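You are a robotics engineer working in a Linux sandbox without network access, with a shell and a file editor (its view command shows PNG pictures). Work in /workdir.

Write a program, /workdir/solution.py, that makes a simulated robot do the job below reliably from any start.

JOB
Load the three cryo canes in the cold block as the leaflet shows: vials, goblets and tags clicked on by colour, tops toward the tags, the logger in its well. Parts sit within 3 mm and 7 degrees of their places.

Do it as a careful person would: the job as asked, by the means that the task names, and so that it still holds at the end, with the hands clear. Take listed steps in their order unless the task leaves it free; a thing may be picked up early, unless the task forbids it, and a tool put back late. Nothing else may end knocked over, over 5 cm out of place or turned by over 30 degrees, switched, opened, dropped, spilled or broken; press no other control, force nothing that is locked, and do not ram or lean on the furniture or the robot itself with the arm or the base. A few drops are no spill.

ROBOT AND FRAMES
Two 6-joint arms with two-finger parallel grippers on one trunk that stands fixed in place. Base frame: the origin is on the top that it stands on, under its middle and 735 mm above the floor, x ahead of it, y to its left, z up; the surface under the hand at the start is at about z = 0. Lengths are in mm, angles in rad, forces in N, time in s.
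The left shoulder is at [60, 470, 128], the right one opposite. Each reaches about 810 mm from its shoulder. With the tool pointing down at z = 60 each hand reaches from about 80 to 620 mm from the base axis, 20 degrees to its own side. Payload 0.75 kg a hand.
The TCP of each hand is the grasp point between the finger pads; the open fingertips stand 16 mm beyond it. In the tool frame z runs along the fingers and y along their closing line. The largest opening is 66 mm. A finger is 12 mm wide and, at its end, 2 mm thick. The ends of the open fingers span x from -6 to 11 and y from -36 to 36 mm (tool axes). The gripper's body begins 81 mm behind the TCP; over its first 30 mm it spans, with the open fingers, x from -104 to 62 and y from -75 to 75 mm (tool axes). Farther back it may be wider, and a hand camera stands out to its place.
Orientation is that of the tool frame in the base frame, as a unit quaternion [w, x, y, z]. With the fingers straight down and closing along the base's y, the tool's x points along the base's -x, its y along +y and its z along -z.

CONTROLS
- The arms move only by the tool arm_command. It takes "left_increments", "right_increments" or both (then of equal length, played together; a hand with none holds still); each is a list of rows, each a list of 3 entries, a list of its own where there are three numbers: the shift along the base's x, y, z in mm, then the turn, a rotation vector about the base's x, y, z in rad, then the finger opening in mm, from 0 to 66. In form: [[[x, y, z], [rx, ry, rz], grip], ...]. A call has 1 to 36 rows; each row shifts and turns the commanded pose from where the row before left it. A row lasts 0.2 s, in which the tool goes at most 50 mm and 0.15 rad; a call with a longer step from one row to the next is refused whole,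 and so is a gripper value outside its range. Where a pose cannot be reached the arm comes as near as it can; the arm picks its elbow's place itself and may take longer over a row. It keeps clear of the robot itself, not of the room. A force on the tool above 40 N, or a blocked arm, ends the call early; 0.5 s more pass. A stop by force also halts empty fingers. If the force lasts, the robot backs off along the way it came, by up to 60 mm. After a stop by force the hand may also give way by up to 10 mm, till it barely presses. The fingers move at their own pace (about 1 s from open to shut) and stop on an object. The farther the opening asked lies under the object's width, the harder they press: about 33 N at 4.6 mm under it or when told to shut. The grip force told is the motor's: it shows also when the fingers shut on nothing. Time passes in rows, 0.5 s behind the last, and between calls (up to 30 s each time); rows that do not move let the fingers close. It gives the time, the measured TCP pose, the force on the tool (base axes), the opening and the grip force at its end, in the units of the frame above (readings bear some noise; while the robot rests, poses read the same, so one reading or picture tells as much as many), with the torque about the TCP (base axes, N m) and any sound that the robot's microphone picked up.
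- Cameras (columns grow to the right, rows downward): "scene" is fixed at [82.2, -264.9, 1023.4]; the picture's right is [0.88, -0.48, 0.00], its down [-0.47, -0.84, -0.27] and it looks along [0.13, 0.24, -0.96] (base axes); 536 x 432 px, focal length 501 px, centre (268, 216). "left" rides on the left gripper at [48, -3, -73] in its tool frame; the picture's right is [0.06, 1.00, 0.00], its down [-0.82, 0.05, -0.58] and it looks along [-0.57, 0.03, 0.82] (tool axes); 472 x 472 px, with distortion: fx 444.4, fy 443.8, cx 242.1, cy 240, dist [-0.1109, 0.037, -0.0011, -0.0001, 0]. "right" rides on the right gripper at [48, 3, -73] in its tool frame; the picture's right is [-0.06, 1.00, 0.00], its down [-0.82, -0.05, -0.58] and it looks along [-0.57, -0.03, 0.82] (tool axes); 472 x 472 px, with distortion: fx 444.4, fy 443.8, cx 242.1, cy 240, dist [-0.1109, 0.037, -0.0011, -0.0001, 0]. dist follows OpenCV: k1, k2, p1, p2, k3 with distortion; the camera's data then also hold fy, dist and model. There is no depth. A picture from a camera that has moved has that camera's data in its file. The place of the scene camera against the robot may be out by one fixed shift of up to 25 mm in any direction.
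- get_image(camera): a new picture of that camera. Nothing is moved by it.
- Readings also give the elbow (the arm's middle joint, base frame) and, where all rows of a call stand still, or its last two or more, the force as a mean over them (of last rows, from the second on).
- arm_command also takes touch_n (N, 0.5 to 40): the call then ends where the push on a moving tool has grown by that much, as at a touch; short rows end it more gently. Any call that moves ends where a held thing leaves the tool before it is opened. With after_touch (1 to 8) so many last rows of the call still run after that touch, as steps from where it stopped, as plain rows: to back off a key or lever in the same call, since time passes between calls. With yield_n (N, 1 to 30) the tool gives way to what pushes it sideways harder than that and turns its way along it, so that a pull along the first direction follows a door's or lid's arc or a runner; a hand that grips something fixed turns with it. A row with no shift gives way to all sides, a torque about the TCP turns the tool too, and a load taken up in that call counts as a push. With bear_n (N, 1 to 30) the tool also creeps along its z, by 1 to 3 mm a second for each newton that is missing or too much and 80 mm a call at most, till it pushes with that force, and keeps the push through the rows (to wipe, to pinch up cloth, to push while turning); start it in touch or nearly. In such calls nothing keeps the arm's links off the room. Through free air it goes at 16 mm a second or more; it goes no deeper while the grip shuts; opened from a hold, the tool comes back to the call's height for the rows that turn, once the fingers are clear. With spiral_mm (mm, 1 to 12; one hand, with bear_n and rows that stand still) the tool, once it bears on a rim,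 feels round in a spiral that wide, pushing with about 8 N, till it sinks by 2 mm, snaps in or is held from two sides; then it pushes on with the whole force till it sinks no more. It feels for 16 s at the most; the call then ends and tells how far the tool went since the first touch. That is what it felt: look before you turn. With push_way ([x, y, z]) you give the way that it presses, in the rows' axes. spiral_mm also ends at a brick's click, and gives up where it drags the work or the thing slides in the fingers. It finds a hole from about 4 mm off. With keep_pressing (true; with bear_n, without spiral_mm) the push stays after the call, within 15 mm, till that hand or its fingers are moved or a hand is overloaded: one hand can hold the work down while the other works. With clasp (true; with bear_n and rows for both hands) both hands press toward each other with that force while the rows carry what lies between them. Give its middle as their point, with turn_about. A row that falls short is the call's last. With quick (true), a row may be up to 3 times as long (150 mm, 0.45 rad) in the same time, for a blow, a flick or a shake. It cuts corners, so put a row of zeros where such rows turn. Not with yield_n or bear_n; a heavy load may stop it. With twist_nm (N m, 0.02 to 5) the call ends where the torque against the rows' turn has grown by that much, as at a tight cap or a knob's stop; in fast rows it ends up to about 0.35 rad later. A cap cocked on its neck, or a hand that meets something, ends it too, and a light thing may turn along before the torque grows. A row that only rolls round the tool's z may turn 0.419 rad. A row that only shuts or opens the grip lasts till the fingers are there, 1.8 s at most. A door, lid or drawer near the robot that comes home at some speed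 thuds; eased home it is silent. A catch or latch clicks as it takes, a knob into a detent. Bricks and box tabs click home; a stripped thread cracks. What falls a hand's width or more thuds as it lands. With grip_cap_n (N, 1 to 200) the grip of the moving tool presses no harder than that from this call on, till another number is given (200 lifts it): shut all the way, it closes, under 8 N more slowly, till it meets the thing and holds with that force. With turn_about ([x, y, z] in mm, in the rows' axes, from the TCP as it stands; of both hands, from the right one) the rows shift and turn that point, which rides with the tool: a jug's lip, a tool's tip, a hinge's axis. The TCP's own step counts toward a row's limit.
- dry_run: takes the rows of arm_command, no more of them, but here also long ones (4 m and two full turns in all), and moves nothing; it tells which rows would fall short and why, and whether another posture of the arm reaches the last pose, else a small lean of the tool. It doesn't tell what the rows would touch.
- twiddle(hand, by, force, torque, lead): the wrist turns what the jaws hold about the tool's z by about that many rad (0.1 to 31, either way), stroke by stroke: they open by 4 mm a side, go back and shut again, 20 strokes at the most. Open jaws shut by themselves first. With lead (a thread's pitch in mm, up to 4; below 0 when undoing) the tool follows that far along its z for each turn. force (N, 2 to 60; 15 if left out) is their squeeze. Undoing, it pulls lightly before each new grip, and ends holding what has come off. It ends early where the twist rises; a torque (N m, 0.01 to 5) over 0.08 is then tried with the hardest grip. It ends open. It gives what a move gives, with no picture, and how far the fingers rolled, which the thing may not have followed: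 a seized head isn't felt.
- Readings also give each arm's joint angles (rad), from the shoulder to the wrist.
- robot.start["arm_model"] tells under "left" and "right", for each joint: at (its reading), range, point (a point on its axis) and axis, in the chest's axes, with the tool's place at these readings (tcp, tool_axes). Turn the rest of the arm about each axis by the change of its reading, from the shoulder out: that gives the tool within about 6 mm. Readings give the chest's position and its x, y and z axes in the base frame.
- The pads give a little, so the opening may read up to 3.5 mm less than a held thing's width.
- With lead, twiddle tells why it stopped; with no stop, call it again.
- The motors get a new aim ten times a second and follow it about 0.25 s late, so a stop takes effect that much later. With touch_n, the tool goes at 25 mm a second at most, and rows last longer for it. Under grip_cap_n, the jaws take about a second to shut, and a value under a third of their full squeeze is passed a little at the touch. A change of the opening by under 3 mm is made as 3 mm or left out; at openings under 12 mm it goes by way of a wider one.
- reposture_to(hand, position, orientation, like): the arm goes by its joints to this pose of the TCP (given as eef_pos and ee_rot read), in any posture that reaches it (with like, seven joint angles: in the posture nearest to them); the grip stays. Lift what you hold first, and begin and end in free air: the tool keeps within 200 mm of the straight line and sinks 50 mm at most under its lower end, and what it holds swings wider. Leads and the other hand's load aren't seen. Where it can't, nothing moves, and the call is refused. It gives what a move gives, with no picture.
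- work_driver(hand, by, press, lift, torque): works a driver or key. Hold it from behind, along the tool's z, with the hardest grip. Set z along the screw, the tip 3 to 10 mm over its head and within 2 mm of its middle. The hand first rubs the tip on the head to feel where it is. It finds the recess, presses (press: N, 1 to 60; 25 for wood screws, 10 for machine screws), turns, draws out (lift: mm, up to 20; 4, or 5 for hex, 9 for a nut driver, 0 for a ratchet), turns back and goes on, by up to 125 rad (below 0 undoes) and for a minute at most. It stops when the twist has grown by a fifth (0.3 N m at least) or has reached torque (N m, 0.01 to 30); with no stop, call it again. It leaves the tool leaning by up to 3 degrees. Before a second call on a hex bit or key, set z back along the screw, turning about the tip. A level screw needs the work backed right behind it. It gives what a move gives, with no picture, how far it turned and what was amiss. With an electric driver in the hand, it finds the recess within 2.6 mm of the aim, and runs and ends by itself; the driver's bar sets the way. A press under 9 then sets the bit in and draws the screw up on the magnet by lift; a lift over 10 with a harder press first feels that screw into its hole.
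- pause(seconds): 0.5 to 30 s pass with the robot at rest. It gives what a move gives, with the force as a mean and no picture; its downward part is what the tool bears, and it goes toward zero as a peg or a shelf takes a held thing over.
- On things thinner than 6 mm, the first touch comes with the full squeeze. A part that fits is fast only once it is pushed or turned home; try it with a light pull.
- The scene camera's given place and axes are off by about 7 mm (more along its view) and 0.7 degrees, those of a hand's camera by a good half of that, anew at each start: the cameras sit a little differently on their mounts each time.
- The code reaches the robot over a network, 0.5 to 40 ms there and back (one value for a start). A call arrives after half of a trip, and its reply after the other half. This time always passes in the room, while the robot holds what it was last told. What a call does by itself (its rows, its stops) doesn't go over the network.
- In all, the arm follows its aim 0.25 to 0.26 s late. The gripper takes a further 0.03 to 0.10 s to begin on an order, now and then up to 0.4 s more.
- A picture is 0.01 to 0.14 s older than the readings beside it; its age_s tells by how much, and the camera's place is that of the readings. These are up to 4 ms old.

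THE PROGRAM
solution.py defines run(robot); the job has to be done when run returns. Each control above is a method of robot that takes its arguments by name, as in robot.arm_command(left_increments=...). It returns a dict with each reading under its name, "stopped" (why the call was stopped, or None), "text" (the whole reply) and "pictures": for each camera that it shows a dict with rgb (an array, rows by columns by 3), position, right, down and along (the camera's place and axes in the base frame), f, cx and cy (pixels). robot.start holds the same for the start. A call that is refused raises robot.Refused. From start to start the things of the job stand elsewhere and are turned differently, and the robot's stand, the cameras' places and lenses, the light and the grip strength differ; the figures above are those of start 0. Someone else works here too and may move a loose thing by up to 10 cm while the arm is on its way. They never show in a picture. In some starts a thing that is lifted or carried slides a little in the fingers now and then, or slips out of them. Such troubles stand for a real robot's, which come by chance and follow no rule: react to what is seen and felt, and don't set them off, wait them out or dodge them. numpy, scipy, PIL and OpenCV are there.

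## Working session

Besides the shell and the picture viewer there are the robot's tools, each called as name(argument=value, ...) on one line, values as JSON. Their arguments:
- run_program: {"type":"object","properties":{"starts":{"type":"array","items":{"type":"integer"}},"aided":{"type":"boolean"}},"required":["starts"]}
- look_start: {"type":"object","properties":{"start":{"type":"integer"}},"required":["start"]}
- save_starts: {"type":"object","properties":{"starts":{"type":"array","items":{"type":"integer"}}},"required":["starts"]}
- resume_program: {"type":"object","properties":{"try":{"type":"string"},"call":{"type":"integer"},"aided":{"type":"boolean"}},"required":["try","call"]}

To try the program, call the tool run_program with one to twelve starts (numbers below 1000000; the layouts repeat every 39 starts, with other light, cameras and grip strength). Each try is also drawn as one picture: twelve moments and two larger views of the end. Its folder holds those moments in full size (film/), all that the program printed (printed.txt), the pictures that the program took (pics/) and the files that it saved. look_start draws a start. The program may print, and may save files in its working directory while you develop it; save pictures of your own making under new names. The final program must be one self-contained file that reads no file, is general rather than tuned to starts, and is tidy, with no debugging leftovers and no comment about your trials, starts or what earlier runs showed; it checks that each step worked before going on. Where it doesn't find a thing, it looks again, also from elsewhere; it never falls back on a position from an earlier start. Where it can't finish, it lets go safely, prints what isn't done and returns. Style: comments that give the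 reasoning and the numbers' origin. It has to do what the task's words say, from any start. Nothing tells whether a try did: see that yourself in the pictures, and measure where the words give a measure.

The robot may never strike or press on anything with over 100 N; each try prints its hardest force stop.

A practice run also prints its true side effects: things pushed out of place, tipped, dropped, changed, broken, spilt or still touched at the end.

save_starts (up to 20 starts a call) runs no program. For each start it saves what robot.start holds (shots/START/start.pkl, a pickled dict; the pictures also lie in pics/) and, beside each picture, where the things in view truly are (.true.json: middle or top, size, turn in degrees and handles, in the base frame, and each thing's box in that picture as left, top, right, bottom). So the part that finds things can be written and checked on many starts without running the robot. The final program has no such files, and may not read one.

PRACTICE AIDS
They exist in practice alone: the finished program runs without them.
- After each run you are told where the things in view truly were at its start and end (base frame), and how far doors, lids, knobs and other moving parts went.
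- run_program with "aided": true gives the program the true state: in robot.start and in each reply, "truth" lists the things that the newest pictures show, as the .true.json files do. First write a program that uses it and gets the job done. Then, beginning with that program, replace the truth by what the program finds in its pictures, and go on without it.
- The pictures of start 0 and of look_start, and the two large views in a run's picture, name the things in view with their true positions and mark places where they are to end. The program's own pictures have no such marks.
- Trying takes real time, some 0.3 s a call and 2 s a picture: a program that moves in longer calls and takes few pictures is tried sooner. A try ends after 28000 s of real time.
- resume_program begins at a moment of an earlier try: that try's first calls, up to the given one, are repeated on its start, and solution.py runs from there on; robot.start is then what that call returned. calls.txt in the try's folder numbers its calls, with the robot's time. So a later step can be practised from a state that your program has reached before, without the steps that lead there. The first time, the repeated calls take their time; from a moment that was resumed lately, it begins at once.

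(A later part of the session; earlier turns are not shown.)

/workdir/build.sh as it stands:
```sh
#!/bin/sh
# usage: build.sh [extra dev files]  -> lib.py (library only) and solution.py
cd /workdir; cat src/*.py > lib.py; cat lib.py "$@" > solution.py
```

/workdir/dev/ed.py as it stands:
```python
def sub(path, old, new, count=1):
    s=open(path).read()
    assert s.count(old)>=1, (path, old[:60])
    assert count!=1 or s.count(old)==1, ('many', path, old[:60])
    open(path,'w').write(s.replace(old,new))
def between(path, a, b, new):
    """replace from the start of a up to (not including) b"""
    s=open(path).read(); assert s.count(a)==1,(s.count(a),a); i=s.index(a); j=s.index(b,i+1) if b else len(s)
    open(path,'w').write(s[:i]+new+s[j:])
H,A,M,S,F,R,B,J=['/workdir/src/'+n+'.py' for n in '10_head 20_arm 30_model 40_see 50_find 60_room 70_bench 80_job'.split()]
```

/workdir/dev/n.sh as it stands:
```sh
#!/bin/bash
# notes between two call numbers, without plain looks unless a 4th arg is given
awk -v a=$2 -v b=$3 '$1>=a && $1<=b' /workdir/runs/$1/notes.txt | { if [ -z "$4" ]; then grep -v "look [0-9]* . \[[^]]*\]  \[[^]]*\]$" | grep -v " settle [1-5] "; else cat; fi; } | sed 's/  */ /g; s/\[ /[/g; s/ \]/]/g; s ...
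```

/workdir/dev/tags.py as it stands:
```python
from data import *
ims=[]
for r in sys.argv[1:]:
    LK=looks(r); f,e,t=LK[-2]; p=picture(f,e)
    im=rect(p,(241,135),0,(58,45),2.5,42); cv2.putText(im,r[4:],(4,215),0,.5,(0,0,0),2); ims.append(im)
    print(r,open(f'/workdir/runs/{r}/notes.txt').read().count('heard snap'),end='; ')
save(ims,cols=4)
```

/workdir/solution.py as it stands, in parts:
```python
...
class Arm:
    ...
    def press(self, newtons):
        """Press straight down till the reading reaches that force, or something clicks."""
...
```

run_program(starts=[327,330,331,332,336,337,338,341,342,343,344,345], aided=true)

```text
start 327: the program ran to its end; ended at 929 s after 1059 calls; force stops 0; side effects: none; picture: runs/029_start327/film.png
truly, at the start (base frame, mm): red cane middle [325.0, -325.0, 22.0], turned 180.0 degrees; blue cane middle [325.0, -365.0, 22.0], turned 180.0 degrees; green cane middle [325.0, -285.0, 22.0], turned 180.0 degrees; temperature logger middle [434.0, -183.0, 31.0], turned -24.0 degrees; red vial middle [201.0, 198.0, 14.0], turned -106.0 degrees; red vial middle [272.0, 215.0, 14.0], turned 90.0 degrees; red vial middle [314.0, 135.0, 14.0], turned -90.0 degrees; red vial middle [356.0, 215.0, 14.0], turned -90.0 degrees; red vial middle [398.0, 215.0, 14.0], turned -90.0 degrees; blue vial middle [208.0, 329.0, 6.0], turned 38.0 degrees; blue vial middle [272.0, 135.0, 14.0], turned -90.0 degrees; blue vial middle [314.0, 215.0, 14.0], turned -90.0 degrees; blue vial middle [356.0, 135.0, 14.0], turned 90.0 degrees; blue vial middle [467.0, 170.0, 14.0], turned -15.0 degrees; straw goblet middle [257.0, -415.0, 14.0], turned 180.0 degrees; straw goblet middle [360.0, -531.0, 6.0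], turned -20.0 degrees
truly, at the end (base frame, mm): red cane middle [205.0, -79.0, 36.0], turned -90.0 degrees; blue cane middle [240.0, -79.0, 36.0], turned -90.0 degrees; green cane middle [277.0, -81.0, 36.0], turned -90.0 degrees; temperature logger middle [307.0, -205.0, 53.0], turned -3.0 degrees; red vial middle [205.0, -193.0, 38.0], turned -91.0 degrees; red vial middle [205.0, -34.0, 38.0], turned -90.0 degrees; red vial middle [205.0, 19.0, 38.0], turned -90.0 degrees; red vial middle [205.0, -87.0, 38.0], turned -90.0 degrees; red vial middle [205.0, -140.0, 38.0], turned -90.0 degrees; blue vial middle [240.0, -140.0, 38.0], turned -90.0 degrees; blue vial middle [241.0, 19.0, 38.0], turned -90.0 degrees; blue vial middle [240.0, -87.0, 38.0], turned -90.0 degrees; blue vial middle [241.0, -34.0, 38.0], turned -90.0 degrees; blue vial middle [240.0, -193.0, 38.0], turned -90.0 degrees; straw goblet middle [277.0, -149.0, 38.0], turned -90.0 degrees; straw goblet middle [278.0, -21.0, 38.0], turned -90.0 degrees
real 1221 cpu 120 calls 1059 []

start 330: the program ran to its end; ended at 831 s after 876 calls; force stops 0; side effects: none; picture: runs/029_start330/film.png
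truly, at the start (base frame, mm): red cane middle [325.0, -225.0, 22.0], turned 180.0 degrees; blue cane middle [325.0, -265.0, 22.0], turned 180.0 degrees; green cane middle [325.0, -185.0, 22.0], turned 180.0 degrees; temperature logger middle [358.0, -31.0, 31.0], turned 133.0 degrees; red vial middle [120.0, 248.0, 6.0], turned 102.0 degrees; red vial middle [337.0, 455.0, 6.0], turned -48.0 degrees; red vial middle [314.0, 235.0, 14.0], turned -90.0 degrees; red vial middle [356.0, 315.0, 14.0], turned -90.0 degrees; red vial middle [452.0, 274.0, 14.0], turned -141.0 degrees; blue vial middle [193.0, 354.0, 14.0], turned -53.0 degrees; blue vial middle [272.0, 235.0, 14.0], turned -90.0 degrees; blue vial middle [314.0, 315.0, 14.0], turned -90.0 degrees; blue vial middle [356.0, 235.0, 14.0], turned 90.0 degrees; blue vial middle [398.0, 235.0, 14.0], turned -90.0 degrees; straw goblet middle [236.0, -351.0, 14.0], turned -37.0 degrees; straw goblet middle [434.0, -352.0, 14.0], turned -16.0 degrees
truly, at the end (base frame, mm): red cane middle [205.0, 20.0, 36.0], turned -90.0 degrees; blue cane middle [241.0, 21.0, 36.0], turned -90.0 degrees; green cane middle [277.0, 19.0, 36.0], turned -90.0 degrees; temperature logger middle [308.0, -106.0, 53.0], turned 133.0 degrees; red vial middle [205.0, -94.0, 38.0], turned -90.0 degrees; red vial middle [205.0, -41.0, 38.0], turned -90.0 degrees; red vial middle [205.0, 118.0, 38.0], turned -90.0 degrees; red vial middle [205.0, 65.0, 38.0], turned -90.0 degrees; red vial middle [205.0, 12.0, 38.0], turned -90.0 degrees; blue vial middle [241.0, -93.0, 38.0], turned -90.0 degrees; blue vial middle [241.0, 119.0, 38.0], turned -90.0 degrees; blue vial middle [241.0, -40.0, 38.0], turned -90.0 degrees; blue vial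 middle [241.0, 66.0, 38.0], turned -90.0 degrees; blue vial middle [241.0, 13.0, 38.0], turned -90.0 degrees; straw goblet middle [277.0, -49.0, 38.0], turned -90.0 degrees; straw goblet middle [277.0, 79.0, 38.0], turned -90.0 degrees
real 1131 cpu 76 calls 876 ['837 green tag tamped True']

start 331: the program ran to its end; ended at 992 s after 778 calls; force stops 0; side effects: none; picture: runs/029_start331/film.png
truly, at the start (base frame, mm): red cane middle [325.0, -325.0, 22.0], turned 180.0 degrees; blue cane middle [325.0, -365.0, 22.0], turned 180.0 degrees; green cane middle [325.0, -285.0, 22.0], turned 180.0 degrees; temperature logger middle [447.0, -157.0, 31.0], turned 85.0 degrees; red vial middle [206.0, 150.0, 14.0], turned 142.0 degrees; red vial middle [272.0, 215.0, 14.0], turned 90.0 degrees; red vial middle [314.0, 135.0, 14.0], turned -90.0 degrees; red vial middle [356.0, 215.0, 14.0], turned -90.0 degrees; red vial middle [450.0, 298.0, 14.0], turned -74.0 degrees; blue vial middle [221.0, 273.0, 14.0], turned 162.0 degrees; blue vial middle [272.0, 135.0, 14.0], turned -90.0 degrees; blue vial middle [333.0, 309.0, 6.0], turned 4.0 degrees; blue vial middle [356.0, 135.0, 14.0], turned 90.0 degrees; blue vial middle [449.0, 156.0, 14.0], turned -131.0 degrees; straw goblet middle [257.0, -415.0, 14.0], turned 180.0 degrees; straw goblet middle [397.0, -415.0, 14.0], turned 180.0 degrees
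truly, at the end (base frame, mm): red cane middle [205.0, -79.0, 36.0], turned -90.0 degrees; blue cane middle [241.0, -79.0, 36.0], turned -90.0 degrees; green cane middle [276.0, -80.0, 36.0], turned -90.0 degrees; temperature logger middle [307.0, -204.0, 53.0], turned 125.0 degrees; red vial middle [205.0, -140.0, 38.0], turned -90.0 degrees; red vial middle [205.0, -34.0, 38.0], turned -91.0 degrees; red vial middle [205.0, 19.0, 38.0], turned -91.0 degrees; red vial middle [205.0, -87.0, 38.0], turned -91.0 degrees; red vial middle [205.0, -193.0, 38.0], turned -90.0 degrees; blue vial middle [241.0, -140.0, 38.0], turned -91.0 degrees; blue vial middle [241.0, 19.0, 38.0], turned -90.0 degrees; blue vial middle [241.0, -193.0, 38.0], turned -89.0 degrees; blue vial middle [241.0, -34.0, 38.0], turned -90.0 degrees; blue vial middle [241.0, -87.0, 38.0], turned -91.0 degrees; straw goblet middle [276.0, -20.0, 38.0], turned -90.0 degrees; straw goblet middle [276.0, -148.0, 38.0], turned -90.0 degrees
real 1320 cpu 151 calls 778 ['205 red vial no. 4: it is no longer where it was', '524 blue vial no. 5: it is no longer where it was']

start 332: the program ran to its end; ended at 1037 s after 1001 calls; force stops 0; side effects: none; picture: runs/029_start332/film.png
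truly, at the start (base frame, mm): red cane middle [325.0, -325.0, 22.0], turned 180.0 degrees; blue cane middle [325.0, -365.0, 22.0], turned 180.0 degrees; green cane middle [325.0, -285.0, 22.0], turned 180.0 degrees; temperature logger middle [399.0, -178.0, 31.0], turned -141.0 degrees; red vial middle [198.0, 132.0, 14.0], turned 133.0 degrees; red vial middle [272.0, 215.0, 14.0], turned 90.0 degrees; red vial middle [314.0, 135.0, 14.0], turned -90.0 degrees; red vial middle [356.0, 215.0, 14.0], turned -90.0 degrees; red vial middle [396.0, 283.0, 14.0], turned 48.0 degrees; blue vial middle [151.0, 217.0, 6.0], turned 91.0 degrees; blue vial middle [272.0, 135.0, 14.0], turned -90.0 degrees; blue vial middle [294.0, 311.0, 6.0], turned -178.0 degrees; blue vial middle [356.0, 135.0, 14.0], turned 90.0 degrees; blue vial middle [458.0, 172.0, 14.0], turned -35.0 degrees; straw goblet middle [201.0, -462.0, 14.0], turned -89.0 degrees; straw goblet middle [397.0, -415.0, 14.0], turned 180.0 degrees
truly, at the end (base frame, mm): red cane middle [205.0, -81.0, 36.0], turned -90.0 degrees; blue cane middle [241.0, -79.0, 36.0], turned -90.0 degrees; green cane middle [276.0, -79.0, 36.0], turned -90.0 degrees; temperature logger middle [308.0, -206.0, 53.0], turned -141.0 degrees; red vial middle [205.0, -142.0, 38.0], turned -90.0 degrees; red vial middle [205.0, -36.0, 38.0], turned -90.0 degrees; red vial middle [205.0, 17.0, 38.0], turned -90.0 degrees; red vial middle [205.0, -89.0, 38.0], turned -90.0 degrees; red vial middle [205.0, -195.0, 38.0], turned -90.0 degrees; blue vial middle [241.0, -140.0, 38.0], turned -90.0 degrees; blue vial middle [241.0, 19.0, 38.0], turned -90.0 degrees; blue vial middle [241.0, -193.0, 38.0], turned -90.0 degrees;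 blue vial middle [241.0, -34.0, 38.0], turned -90.0 degrees; blue vial middle [241.0, -87.0, 38.0], turned -90.0 degrees; straw goblet middle [276.0, -147.0, 38.0], turned -90.0 degrees; straw goblet middle [276.0, -19.0, 38.0], turned -90.0 degrees
real 1388 cpu 222 calls 1001 ['965 green tag tamped True']

start 336: the program ran to its end; ended at 854 s after 1207 calls; force stops 0; side effects: none; picture: runs/029_start336/film.png
truly, at the start (base frame, mm): red cane middle [325.0, -225.0, 22.0], turned 180.0 degrees; blue cane middle [325.0, -265.0, 22.0], turned 180.0 degrees; green cane middle [325.0, -185.0, 22.0], turned 180.0 degrees; temperature logger middle [448.0, -114.0, 31.0], turned -12.0 degrees; red vial middle [173.0, 228.0, 14.0], turned -16.0 degrees; red vial middle [272.0, 337.0, 14.0], turned -89.0 degrees; red vial middle [314.0, 235.0, 14.0], turned -90.0 degrees; red vial middle [356.0, 315.0, 14.0], turned -90.0 degrees; red vial middle [439.0, 316.0, 14.0], turned -140.0 degrees; blue vial middle [177.0, 359.0, 14.0], turned -111.0 degrees; blue vial middle [272.0, 235.0, 14.0], turned -90.0 degrees; blue vial middle [314.0, 315.0, 14.0], turned -90.0 degrees; blue vial middle [356.0, 235.0, 14.0], turned 90.0 degrees; blue vial middle [398.0, 235.0, 14.0], turned -90.0 degrees; straw goblet middle [230.0, -342.0, 14.0], turned 14.0 degrees; straw goblet middle [438.0, -337.0, 14.0], turned -140.0 degrees
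truly, at the end (base frame, mm): red cane middle [204.0, 21.0, 36.0], turned -90.0 degrees; blue cane middle [241.0, 21.0, 36.0], turned -90.0 degrees; green cane middle [278.0, 20.0, 36.0], turned -90.0 degrees; temperature logger middle [308.0, -105.0, 53.0], turned -32.0 degrees; red vial middle [204.0, 119.0, 38.0], turned -90.0 degrees; red vial middle [204.0, -93.0, 38.0], turned -90.0 degrees; red vial middle [204.0, 66.0, 38.0], turned -90.0 degrees; red vial middle [204.0, 13.0, 38.0], turned -90.0 degrees; red vial middle [204.0, -40.0, 38.0], turned -90.0 degrees; blue vial middle [240.0, -93.0, 38.0], turned -90.0 degrees; blue vial middle [241.0, 119.0, 38.0], turned -90.0 degrees; blue vial middle [240.0, -40.0, 38.0], turned -90.0 degrees; blue vial middle [241.0, 66.0, 38.0], turned -90.0 degrees; blue vial middle [241.0, 13.0, 38.0], turned -90.0 degrees; straw goblet middle [277.0, -48.0, 38.0], turned -90.0 degrees; straw goblet middle [278.0, 80.0, 38.0], turned -90.0 degrees
real 1171 cpu 90 calls 1207 ['77 green cane: the right arm  3 (right hand): DROP; the commanded']

start 337: the program ran to its end; ended at 830 s after 727 calls; force stops 0; side effects: none; picture: runs/029_start337/film.png
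truly, at the start (base frame, mm): red cane middle [325.0, -225.0, 22.0], turned 180.0 degrees; blue cane middle [325.0, -265.0, 22.0], turned 180.0 degrees; green cane middle [325.0, -185.0, 22.0], turned 180.0 degrees; temperature logger middle [388.0, -122.0, 31.0], turned 76.0 degrees; red vial middle [230.0, 235.0, 14.0], turned -90.0 degrees; red vial middle [272.0, 315.0, 14.0], turned 90.0 degrees; red vial middle [314.0, 235.0, 14.0], turned -90.0 degrees; red vial middle [356.0, 315.0, 14.0], turned -90.0 degrees; red vial middle [485.0, 351.0, 13.0], turned -171.0 degrees; blue vial middle [226.0, 383.0, 14.0], turned -159.0 degrees; blue vial middle [272.0, 235.0, 14.0], turned -90.0 degrees; blue vial middle [307.0, 379.0, 14.0], turned 130.0 degrees; blue vial middle [356.0, 235.0, 14.0], turned 90.0 degrees; blue vial middle [428.0, 253.0, 14.0], turned -26.0 degrees; straw goblet middle [265.0, -427.0, 6.0], turned 170.0 degrees; straw goblet middle [456.0, -347.0, 14.0], turned 26.0 degrees
truly, at the end (base frame, mm): red cane middle [205.0, 21.0, 36.0], turned -90.0 degrees; blue cane middle [242.0, 20.0, 36.0], turned -90.0 degrees; green cane middle [277.0, 20.0, 36.0], turned -90.0 degrees; temperature logger middle [308.0, -105.0, 53.0], turned 93.0 degrees; red vial middle [205.0, 119.0, 38.0], turned -90.0 degrees; red vial middle [205.0, 13.0, 38.0], turned -90.0 degrees; red vial middle [205.0, 66.0, 38.0], turned -90.0 degrees; red vial middle [205.0, -40.0, 38.0], turned -90.0 degrees; red vial middle [205.0, -93.0, 38.0], turned -90.0 degrees; blue vial middle [242.0, -94.0, 38.0], turned -90.0 degrees; blue vial middle [242.0, 118.0, 38.0], turned -90.0 degrees; blue vial middle [242.0, -41.0, 38.0], turned -91.0 degrees; blue vial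 middle [242.0, 65.0, 38.0], turned -90.0 degrees; blue vial middle [242.0, 12.0, 38.0], turned -90.0 degrees; straw goblet middle [277.0, -48.0, 38.0], turned -90.0 degrees; straw goblet middle [277.0, 80.0, 38.0], turned -90.0 degrees
real 1088 cpu 73 calls 727 []

start 338: the program ran to its end; ended at 798 s after 667 calls; force stops 0; side effects: none; picture: runs/029_start338/film.png
truly, at the start (base frame, mm): red cane middle [325.0, -225.0, 22.0], turned 180.0 degrees; blue cane middle [325.0, -265.0, 22.0], turned 180.0 degrees; green cane middle [325.0, -185.0, 22.0], turned 180.0 degrees; temperature logger middle [442.0, -82.0, 31.0], turned 108.0 degrees; red vial middle [230.0, 235.0, 14.0], turned -90.0 degrees; red vial middle [251.0, 375.0, 14.0], turned -99.0 degrees; red vial middle [314.0, 235.0, 14.0], turned -90.0 degrees; red vial middle [361.0, 348.0, 14.0], turned 144.0 degrees; red vial middle [437.0, 311.0, 14.0], turned 24.0 degrees; blue vial middle [230.0, 315.0, 14.0], turned -90.0 degrees; blue vial middle [272.0, 235.0, 14.0], turned -90.0 degrees; blue vial middle [314.0, 315.0, 14.0], turned -90.0 degrees; blue vial middle [356.0, 235.0, 14.0], turned 90.0 degrees; blue vial middle [489.0, 265.0, 12.0], turned 9.0 degrees; straw goblet middle [267.0, -410.0, 6.0], turned -9.0 degrees; straw goblet middle [401.0, -334.0, 14.0], turned -44.0 degrees
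truly, at the end (base frame, mm): red cane middle [206.0, 20.0, 36.0], turned -90.0 degrees; blue cane middle [241.0, 20.0, 36.0], turned -90.0 degrees; green cane middle [276.0, 20.0, 36.0], turned -90.0 degrees; temperature logger middle [308.0, -106.0, 53.0], turned 108.0 degrees; red vial middle [206.0, 118.0, 38.0], turned -90.0 degrees; red vial middle [206.0, 12.0, 38.0], turned -90.0 degrees; red vial middle [206.0, 65.0, 38.0], turned -90.0 degrees; red vial middle [205.0, -94.0, 38.0], turned -90.0 degrees; red vial middle [205.0, -41.0, 38.0], turned -90.0 degrees; blue vial middle [241.0, 12.0, 38.0], turned -90.0 degrees; blue vial middle [241.0, 118.0, 38.0], turned -91.0 degrees; blue vial middle [241.0, -41.0, 38.0], turned -90.0 degrees; blue vial middle [241.0, 65.0, 38.0], turned -90.0 degrees; blue vial middle [241.0, -94.0, 38.0], turned -90.0 degrees; straw goblet middle [276.0, -48.0, 38.0], turned -90.0 degrees; straw goblet middle [277.0, 80.0, 38.0], turned -90.0 degrees
real 1085 cpu 75 calls 667 []

start 341: the program ran to its end; ended at 862 s after 802 calls; force stops 0; side effects: none; picture: runs/029_start341/film.png
truly, at the start (base frame, mm): red cane middle [325.0, -225.0, 22.0], turned 180.0 degrees; blue cane middle [325.0, -265.0, 22.0], turned 180.0 degrees; green cane middle [325.0, -185.0, 22.0], turned 180.0 degrees; temperature logger middle [356.0, -131.0, 31.0], turned -103.0 degrees; red vial middle [177.0, 255.0, 14.0], turned -62.0 degrees; red vial middle [272.0, 315.0, 14.0], turned 90.0 degrees; red vial middle [314.0, 235.0, 14.0], turned -90.0 degrees; red vial middle [356.0, 315.0, 14.0], turned -90.0 degrees; red vial middle [456.0, 365.0, 14.0], turned 96.0 degrees; blue vial middle [200.0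, 352.0, 14.0], turned 118.0 degrees; blue vial middle [272.0, 235.0, 14.0], turned -90.0 degrees; blue vial middle [318.0, 387.0, 14.0], turned -171.0 degrees; blue vial middle [356.0, 235.0, 14.0], turned 90.0 degrees; blue vial middle [452.0, 232.0, 14.0], turned -22.0 degrees; straw goblet middle [195.0, -391.0, 6.0], turned -178.0 degrees; straw goblet middle [383.0, -355.0, 14.0], turned -180.0 degrees
truly, at the end (base frame, mm): red cane middle [204.0, 21.0, 36.0], turned -90.0 degrees; blue cane middle [241.0, 20.0, 36.0], turned -90.0 degrees; green cane middle [276.0, 21.0, 36.0], turned -90.0 degrees; temperature logger middle [307.0, -105.0, 53.0], turned -83.0 degrees; red vial middle [204.0, 119.0, 38.0], turned -90.0 degrees; red vial middle [204.0, 13.0, 38.0], turned -90.0 degrees; red vial middle [204.0, 66.0, 38.0], turned -90.0 degrees; red vial middle [204.0, -40.0, 38.0], turned -90.0 degrees; red vial middle [205.0, -93.0, 38.0], turned -90.0 degrees; blue vial middle [241.0, -94.0, 38.0], turned -90.0 degrees; blue vial middle [240.0, 118.0, 38.0], turned -90.0 degrees; blue vial middle [241.0, 12.0, 38.0], turned -90.0 degrees; blue vial middle [241.0, 65.0, 38.0], turned -90.0 degrees; blue vial middle [241.0, -41.0, 38.0], turned -90.0 degrees; straw goblet middle [276.0, -47.0, 38.0], turned -90.0 degrees; straw goblet middle [276.0, 81.0, 38.0], turned -90.0 degrees
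real 1147 cpu 76 calls 802 ['551 green goblet no. 2: the right arm fell short', '619 green goblet no. 2: it has slid in the fingers']

start 342: the program ran to its end; ended at 841 s after 723 calls; force stops 0; side effects: none; picture: runs/029_start342/film.png
truly, at the start (base frame, mm): red cane middle [325.0, -225.0, 22.0], turned 180.0 degrees; blue cane middle [325.0, -265.0, 22.0], turned 180.0 degrees; green cane middle [325.0, -185.0, 22.0], turned 180.0 degrees; temperature logger middle [435.0, -131.0, 31.0], turned -127.0 degrees; red vial middle [230.0, 235.0, 14.0], turned -90.0 degrees; red vial middle [280.0, 364.0, 14.0], turned 105.0 degrees; red vial middle [314.0, 235.0, 14.0], turned -90.0 degrees; red vial middle [381.0, 368.0, 14.0], turned 21.0 degrees; red vial middle [434.0, 309.0, 14.0], turned -83.0 degrees; blue vial middle [186.0, 332.0, 14.0], turned -6.0 degrees; blue vial middle [272.0, 235.0, 14.0], turned -90.0 degrees; blue vial middle [341.0, 306.0, 14.0], turned 58.0 degrees; blue vial middle [356.0, 235.0, 14.0], turned 90.0 degrees; blue vial middle [453.0, 246.0, 14.0], turned -121.0 degrees; straw goblet middle [222.0, -352.0, 14.0], turned -130.0 degrees; straw goblet middle [425.0, -347.0, 14.0], turned -21.0 degrees
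truly, at the end (base frame, mm): red cane middle [204.0, 21.0, 36.0], turned -90.0 degrees; blue cane middle [240.0, 21.0, 36.0], turned -90.0 degrees; green cane middle [276.0, 20.0, 36.0], turned -90.0 degrees; temperature logger middle [307.0, -105.0, 53.0], turned -127.0 degrees; red vial middle [204.0, 119.0, 38.0], turned -90.0 degrees; red vial middle [204.0, 13.0, 38.0], turned -89.0 degrees; red vial middle [204.0, 66.0, 38.0], turned -90.0 degrees; red vial middle [204.0, -93.0, 38.0], turned -90.0 degrees; red vial middle [204.0, -40.0, 38.0], turned -90.0 degrees; blue vial middle [240.0, -40.0, 38.0], turned -90.0 degrees; blue vial middle [240.0, 119.0, 38.0], turned -90.0 degrees; blue vial middle [240.0, -93.0, 38.0], turned -90.0 degrees; blue vial middle [240.0, 66.0, 38.0], turned -90.0 degrees; blue vial middle [240.0, 13.0, 38.0], turned -90.0 degrees; straw goblet middle [276.0, -48.0, 38.0], turned -90.0 degrees; straw goblet middle [276.0, 80.0, 38.0], turned -90.0 degrees
real 1155 cpu 82 calls 723 []

start 343: the program ran to its end; ended at 940 s after 695 calls; force stops 1, the hardest at 40 N; side effects: none; picture: runs/029_start343/film.png
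truly, at the start (base frame, mm): red cane middle [325.0, -225.0, 22.0], turned 180.0 degrees; blue cane middle [325.0, -265.0, 22.0], turned 180.0 degrees; green cane middle [325.0, -185.0, 22.0], turned 180.0 degrees; temperature logger middle [430.0, -10.0, 31.0], turned -156.0 degrees; red vial middle [230.0, 235.0, 14.0], turned -90.0 degrees; red vial middle [272.0, 315.0, 14.0], turned 90.0 degrees; red vial middle [314.0, 235.0, 14.0], turned -90.0 degrees; red vial middle [376.0, 364.0, 14.0], turned -163.0 degrees; red vial middle [398.0, 315.0, 14.0], turned -90.0 degrees; blue vial middle [229.0, 376.0, 14.0], turned -105.0 degrees; blue vial middle [272.0, 235.0, 14.0], turned -90.0 degrees; blue vial middle [302.0, 373.0, 14.0], turned 78.0 degrees; blue vial middle [356.0, 235.0, 14.0], turned 90.0 degrees; blue vial middle [523.0, 298.0, 6.0], turned -87.0 degrees; straw goblet middle [257.0, -315.0, 14.0], turned 180.0 degrees; straw goblet middle [397.0, -315.0, 14.0], turned 180.0 degrees
truly, at the end (base frame, mm): red cane middle [206.0, 21.0, 36.0], turned -90.0 degrees; blue cane middle [241.0, 19.0, 36.0], turned -90.0 degrees; green cane middle [277.0, 19.0, 36.0], turned -90.0 degrees; temperature logger middle [308.0, -106.0, 53.0], turned 4.0 degrees; red vial middle [206.0, 119.0, 38.0], turned -90.0 degrees; red vial middle [206.0, 13.0, 38.0], turned -90.0 degrees; red vial middle [206.0, 66.0, 38.0], turned -90.0 degrees; red vial middle [205.0, -93.0, 38.0], turned -90.0 degrees; red vial middle [206.0, -40.0, 38.0], turned -90.0 degrees; blue vial middle [241.0, 11.0, 38.0], turned -90.0 degrees; blue vial middle [241.0, 117.0, 38.0], turned -90.0 degrees; blue vial middle [241.0, -42.0, 38.0], turned -90.0 degrees; blue vial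 middle [241.0, 64.0, 38.0], turned -90.0 degrees; blue vial middle [241.0, -95.0, 38.0], turned -90.0 degrees; straw goblet middle [277.0, 79.0, 38.0], turned -90.0 degrees; straw goblet middle [277.0, -49.0, 38.0], turned -90.0 degrees
real 1211 cpu 75 calls 695 ['470 green goblet no. 1: it did not click', '485 green goblet no. 1: the fingers did not close on it', '501 green goblet no. 1 tamped True', '601 red tag tamped True']

start 344: the program ran to its end; ended at 801 s after 838 calls; force stops 0; side effects: none; picture: runs/029_start344/film.png
truly, at the start (base frame, mm): red cane middle [325.0, -225.0, 22.0], turned 180.0 degrees; blue cane middle [325.0, -265.0, 22.0], turned 180.0 degrees; green cane middle [325.0, -185.0, 22.0], turned 180.0 degrees; temperature logger middle [433.0, -149.0, 31.0], turned -146.0 degrees; red vial middle [177.0, 215.0, 14.0], turned -51.0 degrees; red vial middle [272.0, 315.0, 14.0], turned 90.0 degrees; red vial middle [314.0, 235.0, 14.0], turned -90.0 degrees; red vial middle [356.0, 315.0, 14.0], turned -90.0 degrees; red vial middle [443.0, 353.0, 14.0], turned -33.0 degrees; blue vial middle [205.0, 305.0, 14.0], turned 82.0 degrees; blue vial middle [272.0, 235.0, 14.0], turned -90.0 degrees; blue vial middle [314.0, 315.0, 14.0], turned -90.0 degrees; blue vial middle [356.0, 235.0, 14.0], turned 90.0 degrees; blue vial middle [398.0, 235.0, 14.0], turned -90.0 degrees; straw goblet middle [257.0, -315.0, 14.0], turned 180.0 degrees; straw goblet middle [417.0, -340.0, 14.0], turned -12.0 degrees
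truly, at the end (base frame, mm): red cane middle [205.0, 20.0, 36.0], turned -90.0 degrees; blue cane middle [241.0, 19.0, 36.0], turned -90.0 degrees; green cane middle [277.0, 20.0, 36.0], turned -90.0 degrees; temperature logger middle [308.0, -106.0, 53.0], turned -146.0 degrees; red vial middle [205.0, 118.0, 38.0], turned -90.0 degrees; red vial middle [205.0, 12.0, 38.0], turned -90.0 degrees; red vial middle [205.0, 65.0, 38.0], turned -90.0 degrees; red vial middle [205.0, -41.0, 38.0], turned -90.0 degrees; red vial middle [205.0, -94.0, 38.0], turned -90.0 degrees; blue vial middle [242.0, -95.0, 38.0], turned -90.0 degrees; blue vial middle [241.0, 117.0, 38.0], turned -90.0 degrees; blue vial middle [242.0, -42.0, 38.0], turned -90.0 degrees; blue vial middle [241.0, 64.0, 38.0], turned -90.0 degrees; blue vial middle [241.0, 11.0, 38.0], turned -90.0 degrees; straw goblet middle [277.0, 80.0, 38.0], turned -91.0 degrees; straw goblet middle [277.0, -48.0, 38.0], turned -90.0 degrees
real 1088 cpu 80 calls 838 ['798 green tag tamped True']

start 345: the program ran to its end; ended at 950 s after 973 calls; force stops 0; side effects: none; picture: runs/029_start345/film.png
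truly, at the start (base frame, mm): red cane middle [325.0, -325.0, 22.0], turned 180.0 degrees; blue cane middle [325.0, -365.0, 22.0], turned 180.0 degrees; green cane middle [325.0, -285.0, 22.0], turned 180.0 degrees; temperature logger middle [373.0, -229.0, 31.0], turned 61.0 degrees; red vial middle [230.0, 135.0, 14.0], turned -90.0 degrees; red vial middle [281.0, 266.0, 14.0], turned 168.0 degrees; red vial middle [314.0, 135.0, 14.0], turned -90.0 degrees; red vial middle [348.0, 298.0, 14.0], turned -140.0 degrees; red vial middle [514.0, 250.0, 6.0], turned 115.0 degrees; blue vial middle [232.0, 296.0, 14.0], turned -101.0 degrees; blue vial middle [272.0, 135.0, 14.0], turned -90.0 degrees; blue vial middle [314.0, 215.0, 14.0], turned -90.0 degrees; blue vial middle [383.0, 190.0, 14.0], turned -51.0 degrees; blue vial middle [436.0, 117.0, 14.0], turned -50.0 degrees; straw goblet middle [282.0, -463.0, 14.0], turned 87.0 degrees; straw goblet middle [419.0, -414.0, 14.0], turned 177.0 degrees
truly, at the end (base frame, mm): red cane middle [205.0, -81.0, 36.0], turned -90.0 degrees; blue cane middle [241.0, -79.0, 36.0], turned -90.0 degrees; green cane middle [277.0, -80.0, 36.0], turned -90.0 degrees; temperature logger middle [307.0, -204.0, 53.0], turned 61.0 degrees; red vial middle [206.0, 17.0, 38.0], turned -90.0 degrees; red vial middle [205.0, -142.0, 38.0], turned -90.0 degrees; red vial middle [205.0, -36.0, 38.0], turned -91.0 degrees; red vial middle [205.0, -195.0, 38.0], turned -89.0 degrees; red vial middle [205.0, -89.0, 38.0], turned -90.0 degrees; blue vial middle [241.0, -140.0, 38.0], turned -90.0 degrees; blue vial middle [241.0, 19.0, 38.0], turned -90.0 degrees; blue vial middle [241.0, -34.0, 38.0], turned -90.0 degrees;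 blue vial middle [241.0, -193.0, 38.0], turned -89.0 degrees; blue vial middle [241.0, -87.0, 38.0], turned -90.0 degrees; straw goblet middle [277.0, -148.0, 38.0], turned -90.0 degrees; straw goblet middle [277.0, -20.0, 38.0], turned -90.0 degrees
real 1240 cpu 122 calls 973 []
```

```bash
cd /workdir; cp final_026.py.keep solution.py; cd dev; export OMP_NUM_THREADS=1 OPENBLAS_NUM_THREADS=1; python tags.py $(ls ../runs | grep ^029); echo; W=170 ./n.sh 029_start343 420 502; echo; W=170 ./n.sh 029_start341 520 650
```

```text
029_start327 15; 029_start330 15; 029_start331 15; 029_start332 15; 029_start336 15; 029_start337 15; 029_start338 15; 029_start341 15; 029_start342 15; 029_start343 15; 029_start344 15; 029_start345 15; 
425 settle 6 [-0.2 0.6 0.6]
426 look 89 r [277. 82. 46.] [-0.1 0. -0.2] hold [-0.7 0.1 -4.7] [84.3 -0.2 5.7] [0.4 -46.9 0.2]
433 press 8.0 calls 1 F [-1.2 -3.8 9.5] moved [-0.6 -1.3 -3.6] at [276.2 80.2 39.3]
437 STOPPED stopped in row 3 (right hand): the force on the tool passed its limit at 40 N (the readings are from after the stop)
443 sighting green goblet [-0.1 1.3 -0.7 1. -0. -0.1]
443 sighting green cane [0.5 -0.4 -0.3 -0. -0.1 0.]
448 look 91 l [280. 79. 64.] [-0.4 0.8 0.9] +logger[430. -9. 31.]
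456 press 8.0 calls 0 F [1.7 -1.8 12.9] moved [0. 0. 0.] at None
460 press 34.0 calls 4 F [-1.5 1.8 36.3] moved [-1. -0.4 -0.5] at None
464 press 8.0 calls 0 F [-1.5 2.6 12.9] moved [0. 0. 0.] at None
468 press 34.0 calls 4 F [-0.8 -0.7 32.8] moved [-0.2 -0.8 -0.7] at None
470 !! green goblet no. 1: it did not click
472 == green goblet no. 1 [277. 80.] left from [277. 80. 38.] cost 4.1 RELAY [380. 480. 6.] [-2.8 0. -0.] 26 lean [0, 0] t 655 3.5
485 !! green goblet no. 1: the fingers did not close on it
492 sighting green goblet [0.3 0.3 0.1 0.2 0. -0.1]
492 sighting green cane [-0.1 0.4 -0.3 -0. 0. 0.]
498 press 8.0 calls 0 F [1.7 -2.7 7.] moved [0. 0. 0.] at None
499 heard snap
499 press 34.0 calls 1 F [0.7 -2.6 21.8] clicked moved [-0. -0.6 0.1] at None
501 !! green goblet no. 1 tamped True
501 == green goblet no. 2 [277. -48.] right from [397. -315. 14.] cost 0.4 direct [2.8 0. 0.] 26 lean [0, 0] t 704 0.1

522 press 8.0 calls 1 F [6.2 15.6 13.2] moved [0.1 0.3 -1.6] at [277.2 79.5 36.3]
523 heard snap
523 press 34.0 calls 1 F [-1.5 -1.1 15.5] clicked moved [0. -1.3 -0.2] at [277.2 78.2 36.1]
529 sighting green goblet [0.1 -0.5 -0.3 0.1 0. 0.2]
529 sighting green cane [-0.1 -1. -0.2 -0. 0.4 0.2]
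546 == green goblet no. 2 [277. -49.] right from [194. -391. 6.] cost 1.2 direct [2.8 0. -0.4] 26 lean [7, 8] t 599 0.4
551 !! green goblet no. 2: the right arm fell short
582 == green goblet no. 2 [277. -49.] right from [194. -391. 6.] cost 2.7 direct [2.8 0. 9.] 26 lean [0, 0] t 608 0.9
611 look 94 r [203. -391. 20.] UNLOCATED [-0.1 0. 0.]
619 look 95 r [275. -39. 66.] [-0. -0. 0.2] hold [13.1 0.5 -5.1] [-74.5 -0.9 -15.5] [0.1 4.4 -5.6]
619 !! green goblet no. 2: it has slid in the fingers
623 look 96 r [330. -220. 66.] UNLOCATED [-0.2 0. 0.] hold [12.3 -0.2 -4.8] [-75.5 -0.1 -14.5] [1.9 -0.2 -6.8]
625 press 7.0 calls 0 F [3.5 1.6 6.6] moved [0. 0. 0.] at [321.1 -219.8 18.9]
630 == green goblet no. 2 [277. -49.] right from [323. -220. 14.] cost 0.1 direct [2.8 0. 0.] 26 lean [0, 0] t 646 0.1
643 look 100 r [276. -49. 65.] [0.1 -0. 0.5] hold [1.5 0.1 -5.2] [-89.5 -0.1 0.5] [-0.3 1.9 -1.5]
645 look 101 r [275. -48. 44.] [-0.1 -0.3 -0.] hold [1.1 0.1 -4.8] [-89.6 -0.1 0.4] [-0.3 1.9 -1.]
649 look 102 r [276. -48. 46.] [-0.1 -0.2 -0.1] hold [1.3 -0. -4.2] [-89.3 -0.1 -0.7] [0.1 2.4 -0.4]
```

View /workdir/v/a.png

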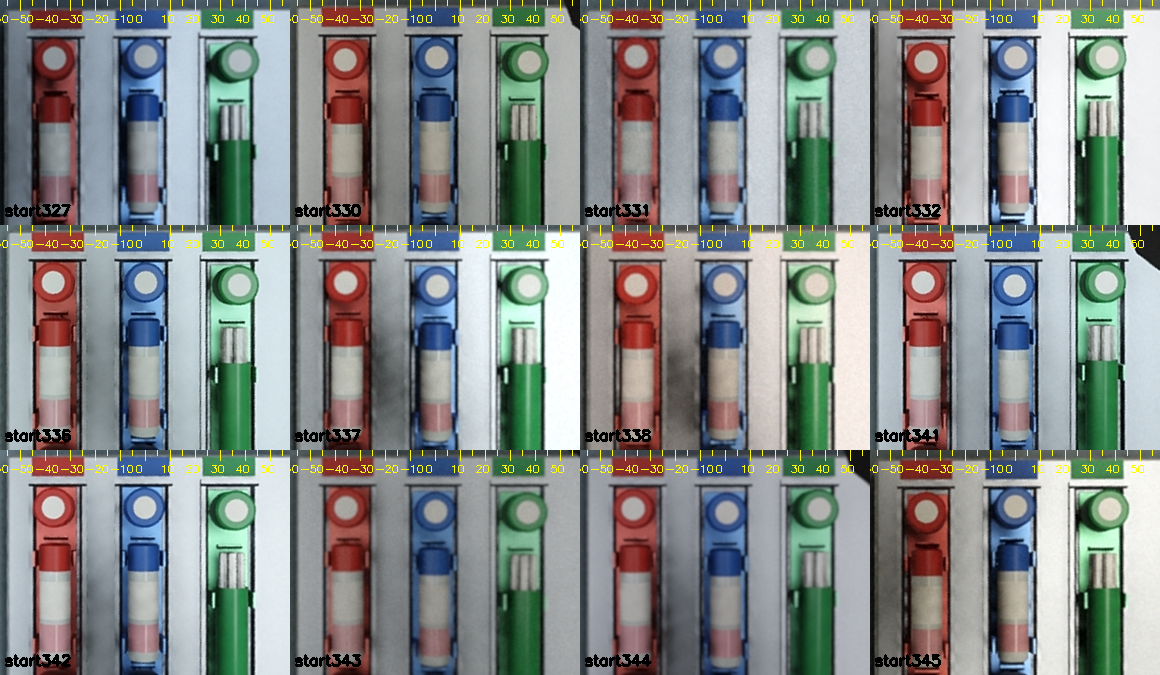

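```bash
cd /workdir; ./build.sh; diff final_026.py.keep solution.py; awk 'length>120' solution.py; grep -n -i -E "truth|open\(|pickle|\bstart [0-9]|trial run|debug" solution.py; cp -r src src_bak30; md5sum solution.py
```

```text
115a116,117
> # Friction alone makes no greater upward force; beyond it the hand rests on something, and trimming would only press.
> RESTING = 13.0
349,351c351,354
<                 self.command = self.unloaded()
<                 self.anchor(self.command)
<                 raise Trouble(f'the {self.name} arm {stopped or "fell short"}')
---
>                 last = self.command = self.unloaded()
>                 self.anchor(last)
>                 if stopped or commands:
>                     raise Trouble(f'the {self.name} arm {stopped or "fell short"}')
382a386,393
>     def lift(self, height, step=12.0, free=True):
>         """Raise the hand. At the end of the arm's reach or of a joint's range, it may lean as it rises."""
>         goal = raised(self.hand(), height)
>         if all(self.posture(hand) is not None for hand in (self.hand(), goal)):
>             return self.slide(goal, step, free)
>         way = np.linalg.lstsq(jacobian(self.side, self.q)[:3], [0, 0, height], rcond=None)[0]
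>         self.follow(np.linspace(self.q, self.q + way, int(height / step) + 2)[1:])
> 
394c405
<             if np.linalg.norm(error) < within:
---
>             if np.linalg.norm(error) < within or self.force[2] > RESTING:
1820,1822c1831,1833
<         above = self.lifted(arm, arm.hand())
<         if above[2, 3] > arm.hand()[2, 3] + 3:
<             arm.slide(above)
---
>         lacking = self.lifted(arm, arm.hand())[2, 3] - arm.hand()[2, 3]
>         if lacking > 3:
>             arm.lift(lacking)
1888c1899,1900
<         cost += 4 * crowding(width, 3)
---
>         # A nearly stretched arm cannot be trimmed finely.
>         cost += 40 * max(0.0, 0.75 - postures[0][2]) + 4 * crowding(width, 3)
2084c2096
<         arm.slide(raised(arm.hand(), 14), step=5)
---
>         arm.lift(14, step=5)
2138c2150
<         arm.slide(raised(arm.hand(), 15), step=6, free=False)
---
>         arm.lift(15, step=6, free=False)
2218c2230
<             arm.slide(raised(arm.hand(), 15), step=6, free=False)
---
>             arm.lift(15, step=6, free=False)
2298,2299c2310,2311
<         """Always work on the first of these seats that is not done, then look all of them over."""
<         for _ in range(4):
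---
>         """Always work on the first of these seats that is not done; then look them over, up to three times."""
>         for last in (False, False, False, True):
2305c2317
<             if self.attempt('looking over the block', self.inspect) and filled == [seat.part for seat in seats]:
---
>             if last or self.attempt('looking over the block', self.inspect) and filled == [seat.part for seat in seats]:
2309,2311c2321,2323
<         """Look over the block; whatever is not in its seat counts as loose again."""
<         for y in (120, -80):
<             picture = self.view(np.array([250.0, y, BLOCK_TOP]), self.arms, 230.0)
---
>         """Look over each half of the block; whatever is not in its seat counts as loose again."""
>         for side in (1, -1):
>             picture = self.view(np.array([250.0, LANE_Y + 100 * side, BLOCK_TOP]), self.arms, 230.0)
2313c2325,2326
<                 if picture and seat.part:
---
>                 # The other half is seen too much from the side to judge by.
>                 if picture and seat.part and side * (seat.pose[1, 3] - LANE_Y) > -15:
12:The arms' readings are degrees off the truth, so every hand picture is matched against a model of
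15febdf5fde4aa172b0737503f84789f  solution.py
```

```bash
cd /workdir; PYTHONPATH=dev python - <<'E'
from ed import *
sub(A,"# Friction alone makes no greater upward force; beyond it the hand rests on something, and trimming would only press.","# Friction alone reads as less upward force than this. Above it the hand rests on something, and trimming only presses.")
E
./build.sh; awk 'length>120' solution.py; cp src/* src_bak30/; md5sum solution.py; python -c "import solution"; rm -rf __pycache__
```

```text
de50d76b5e98918474085c42a2d2ddc0  solution.py
```

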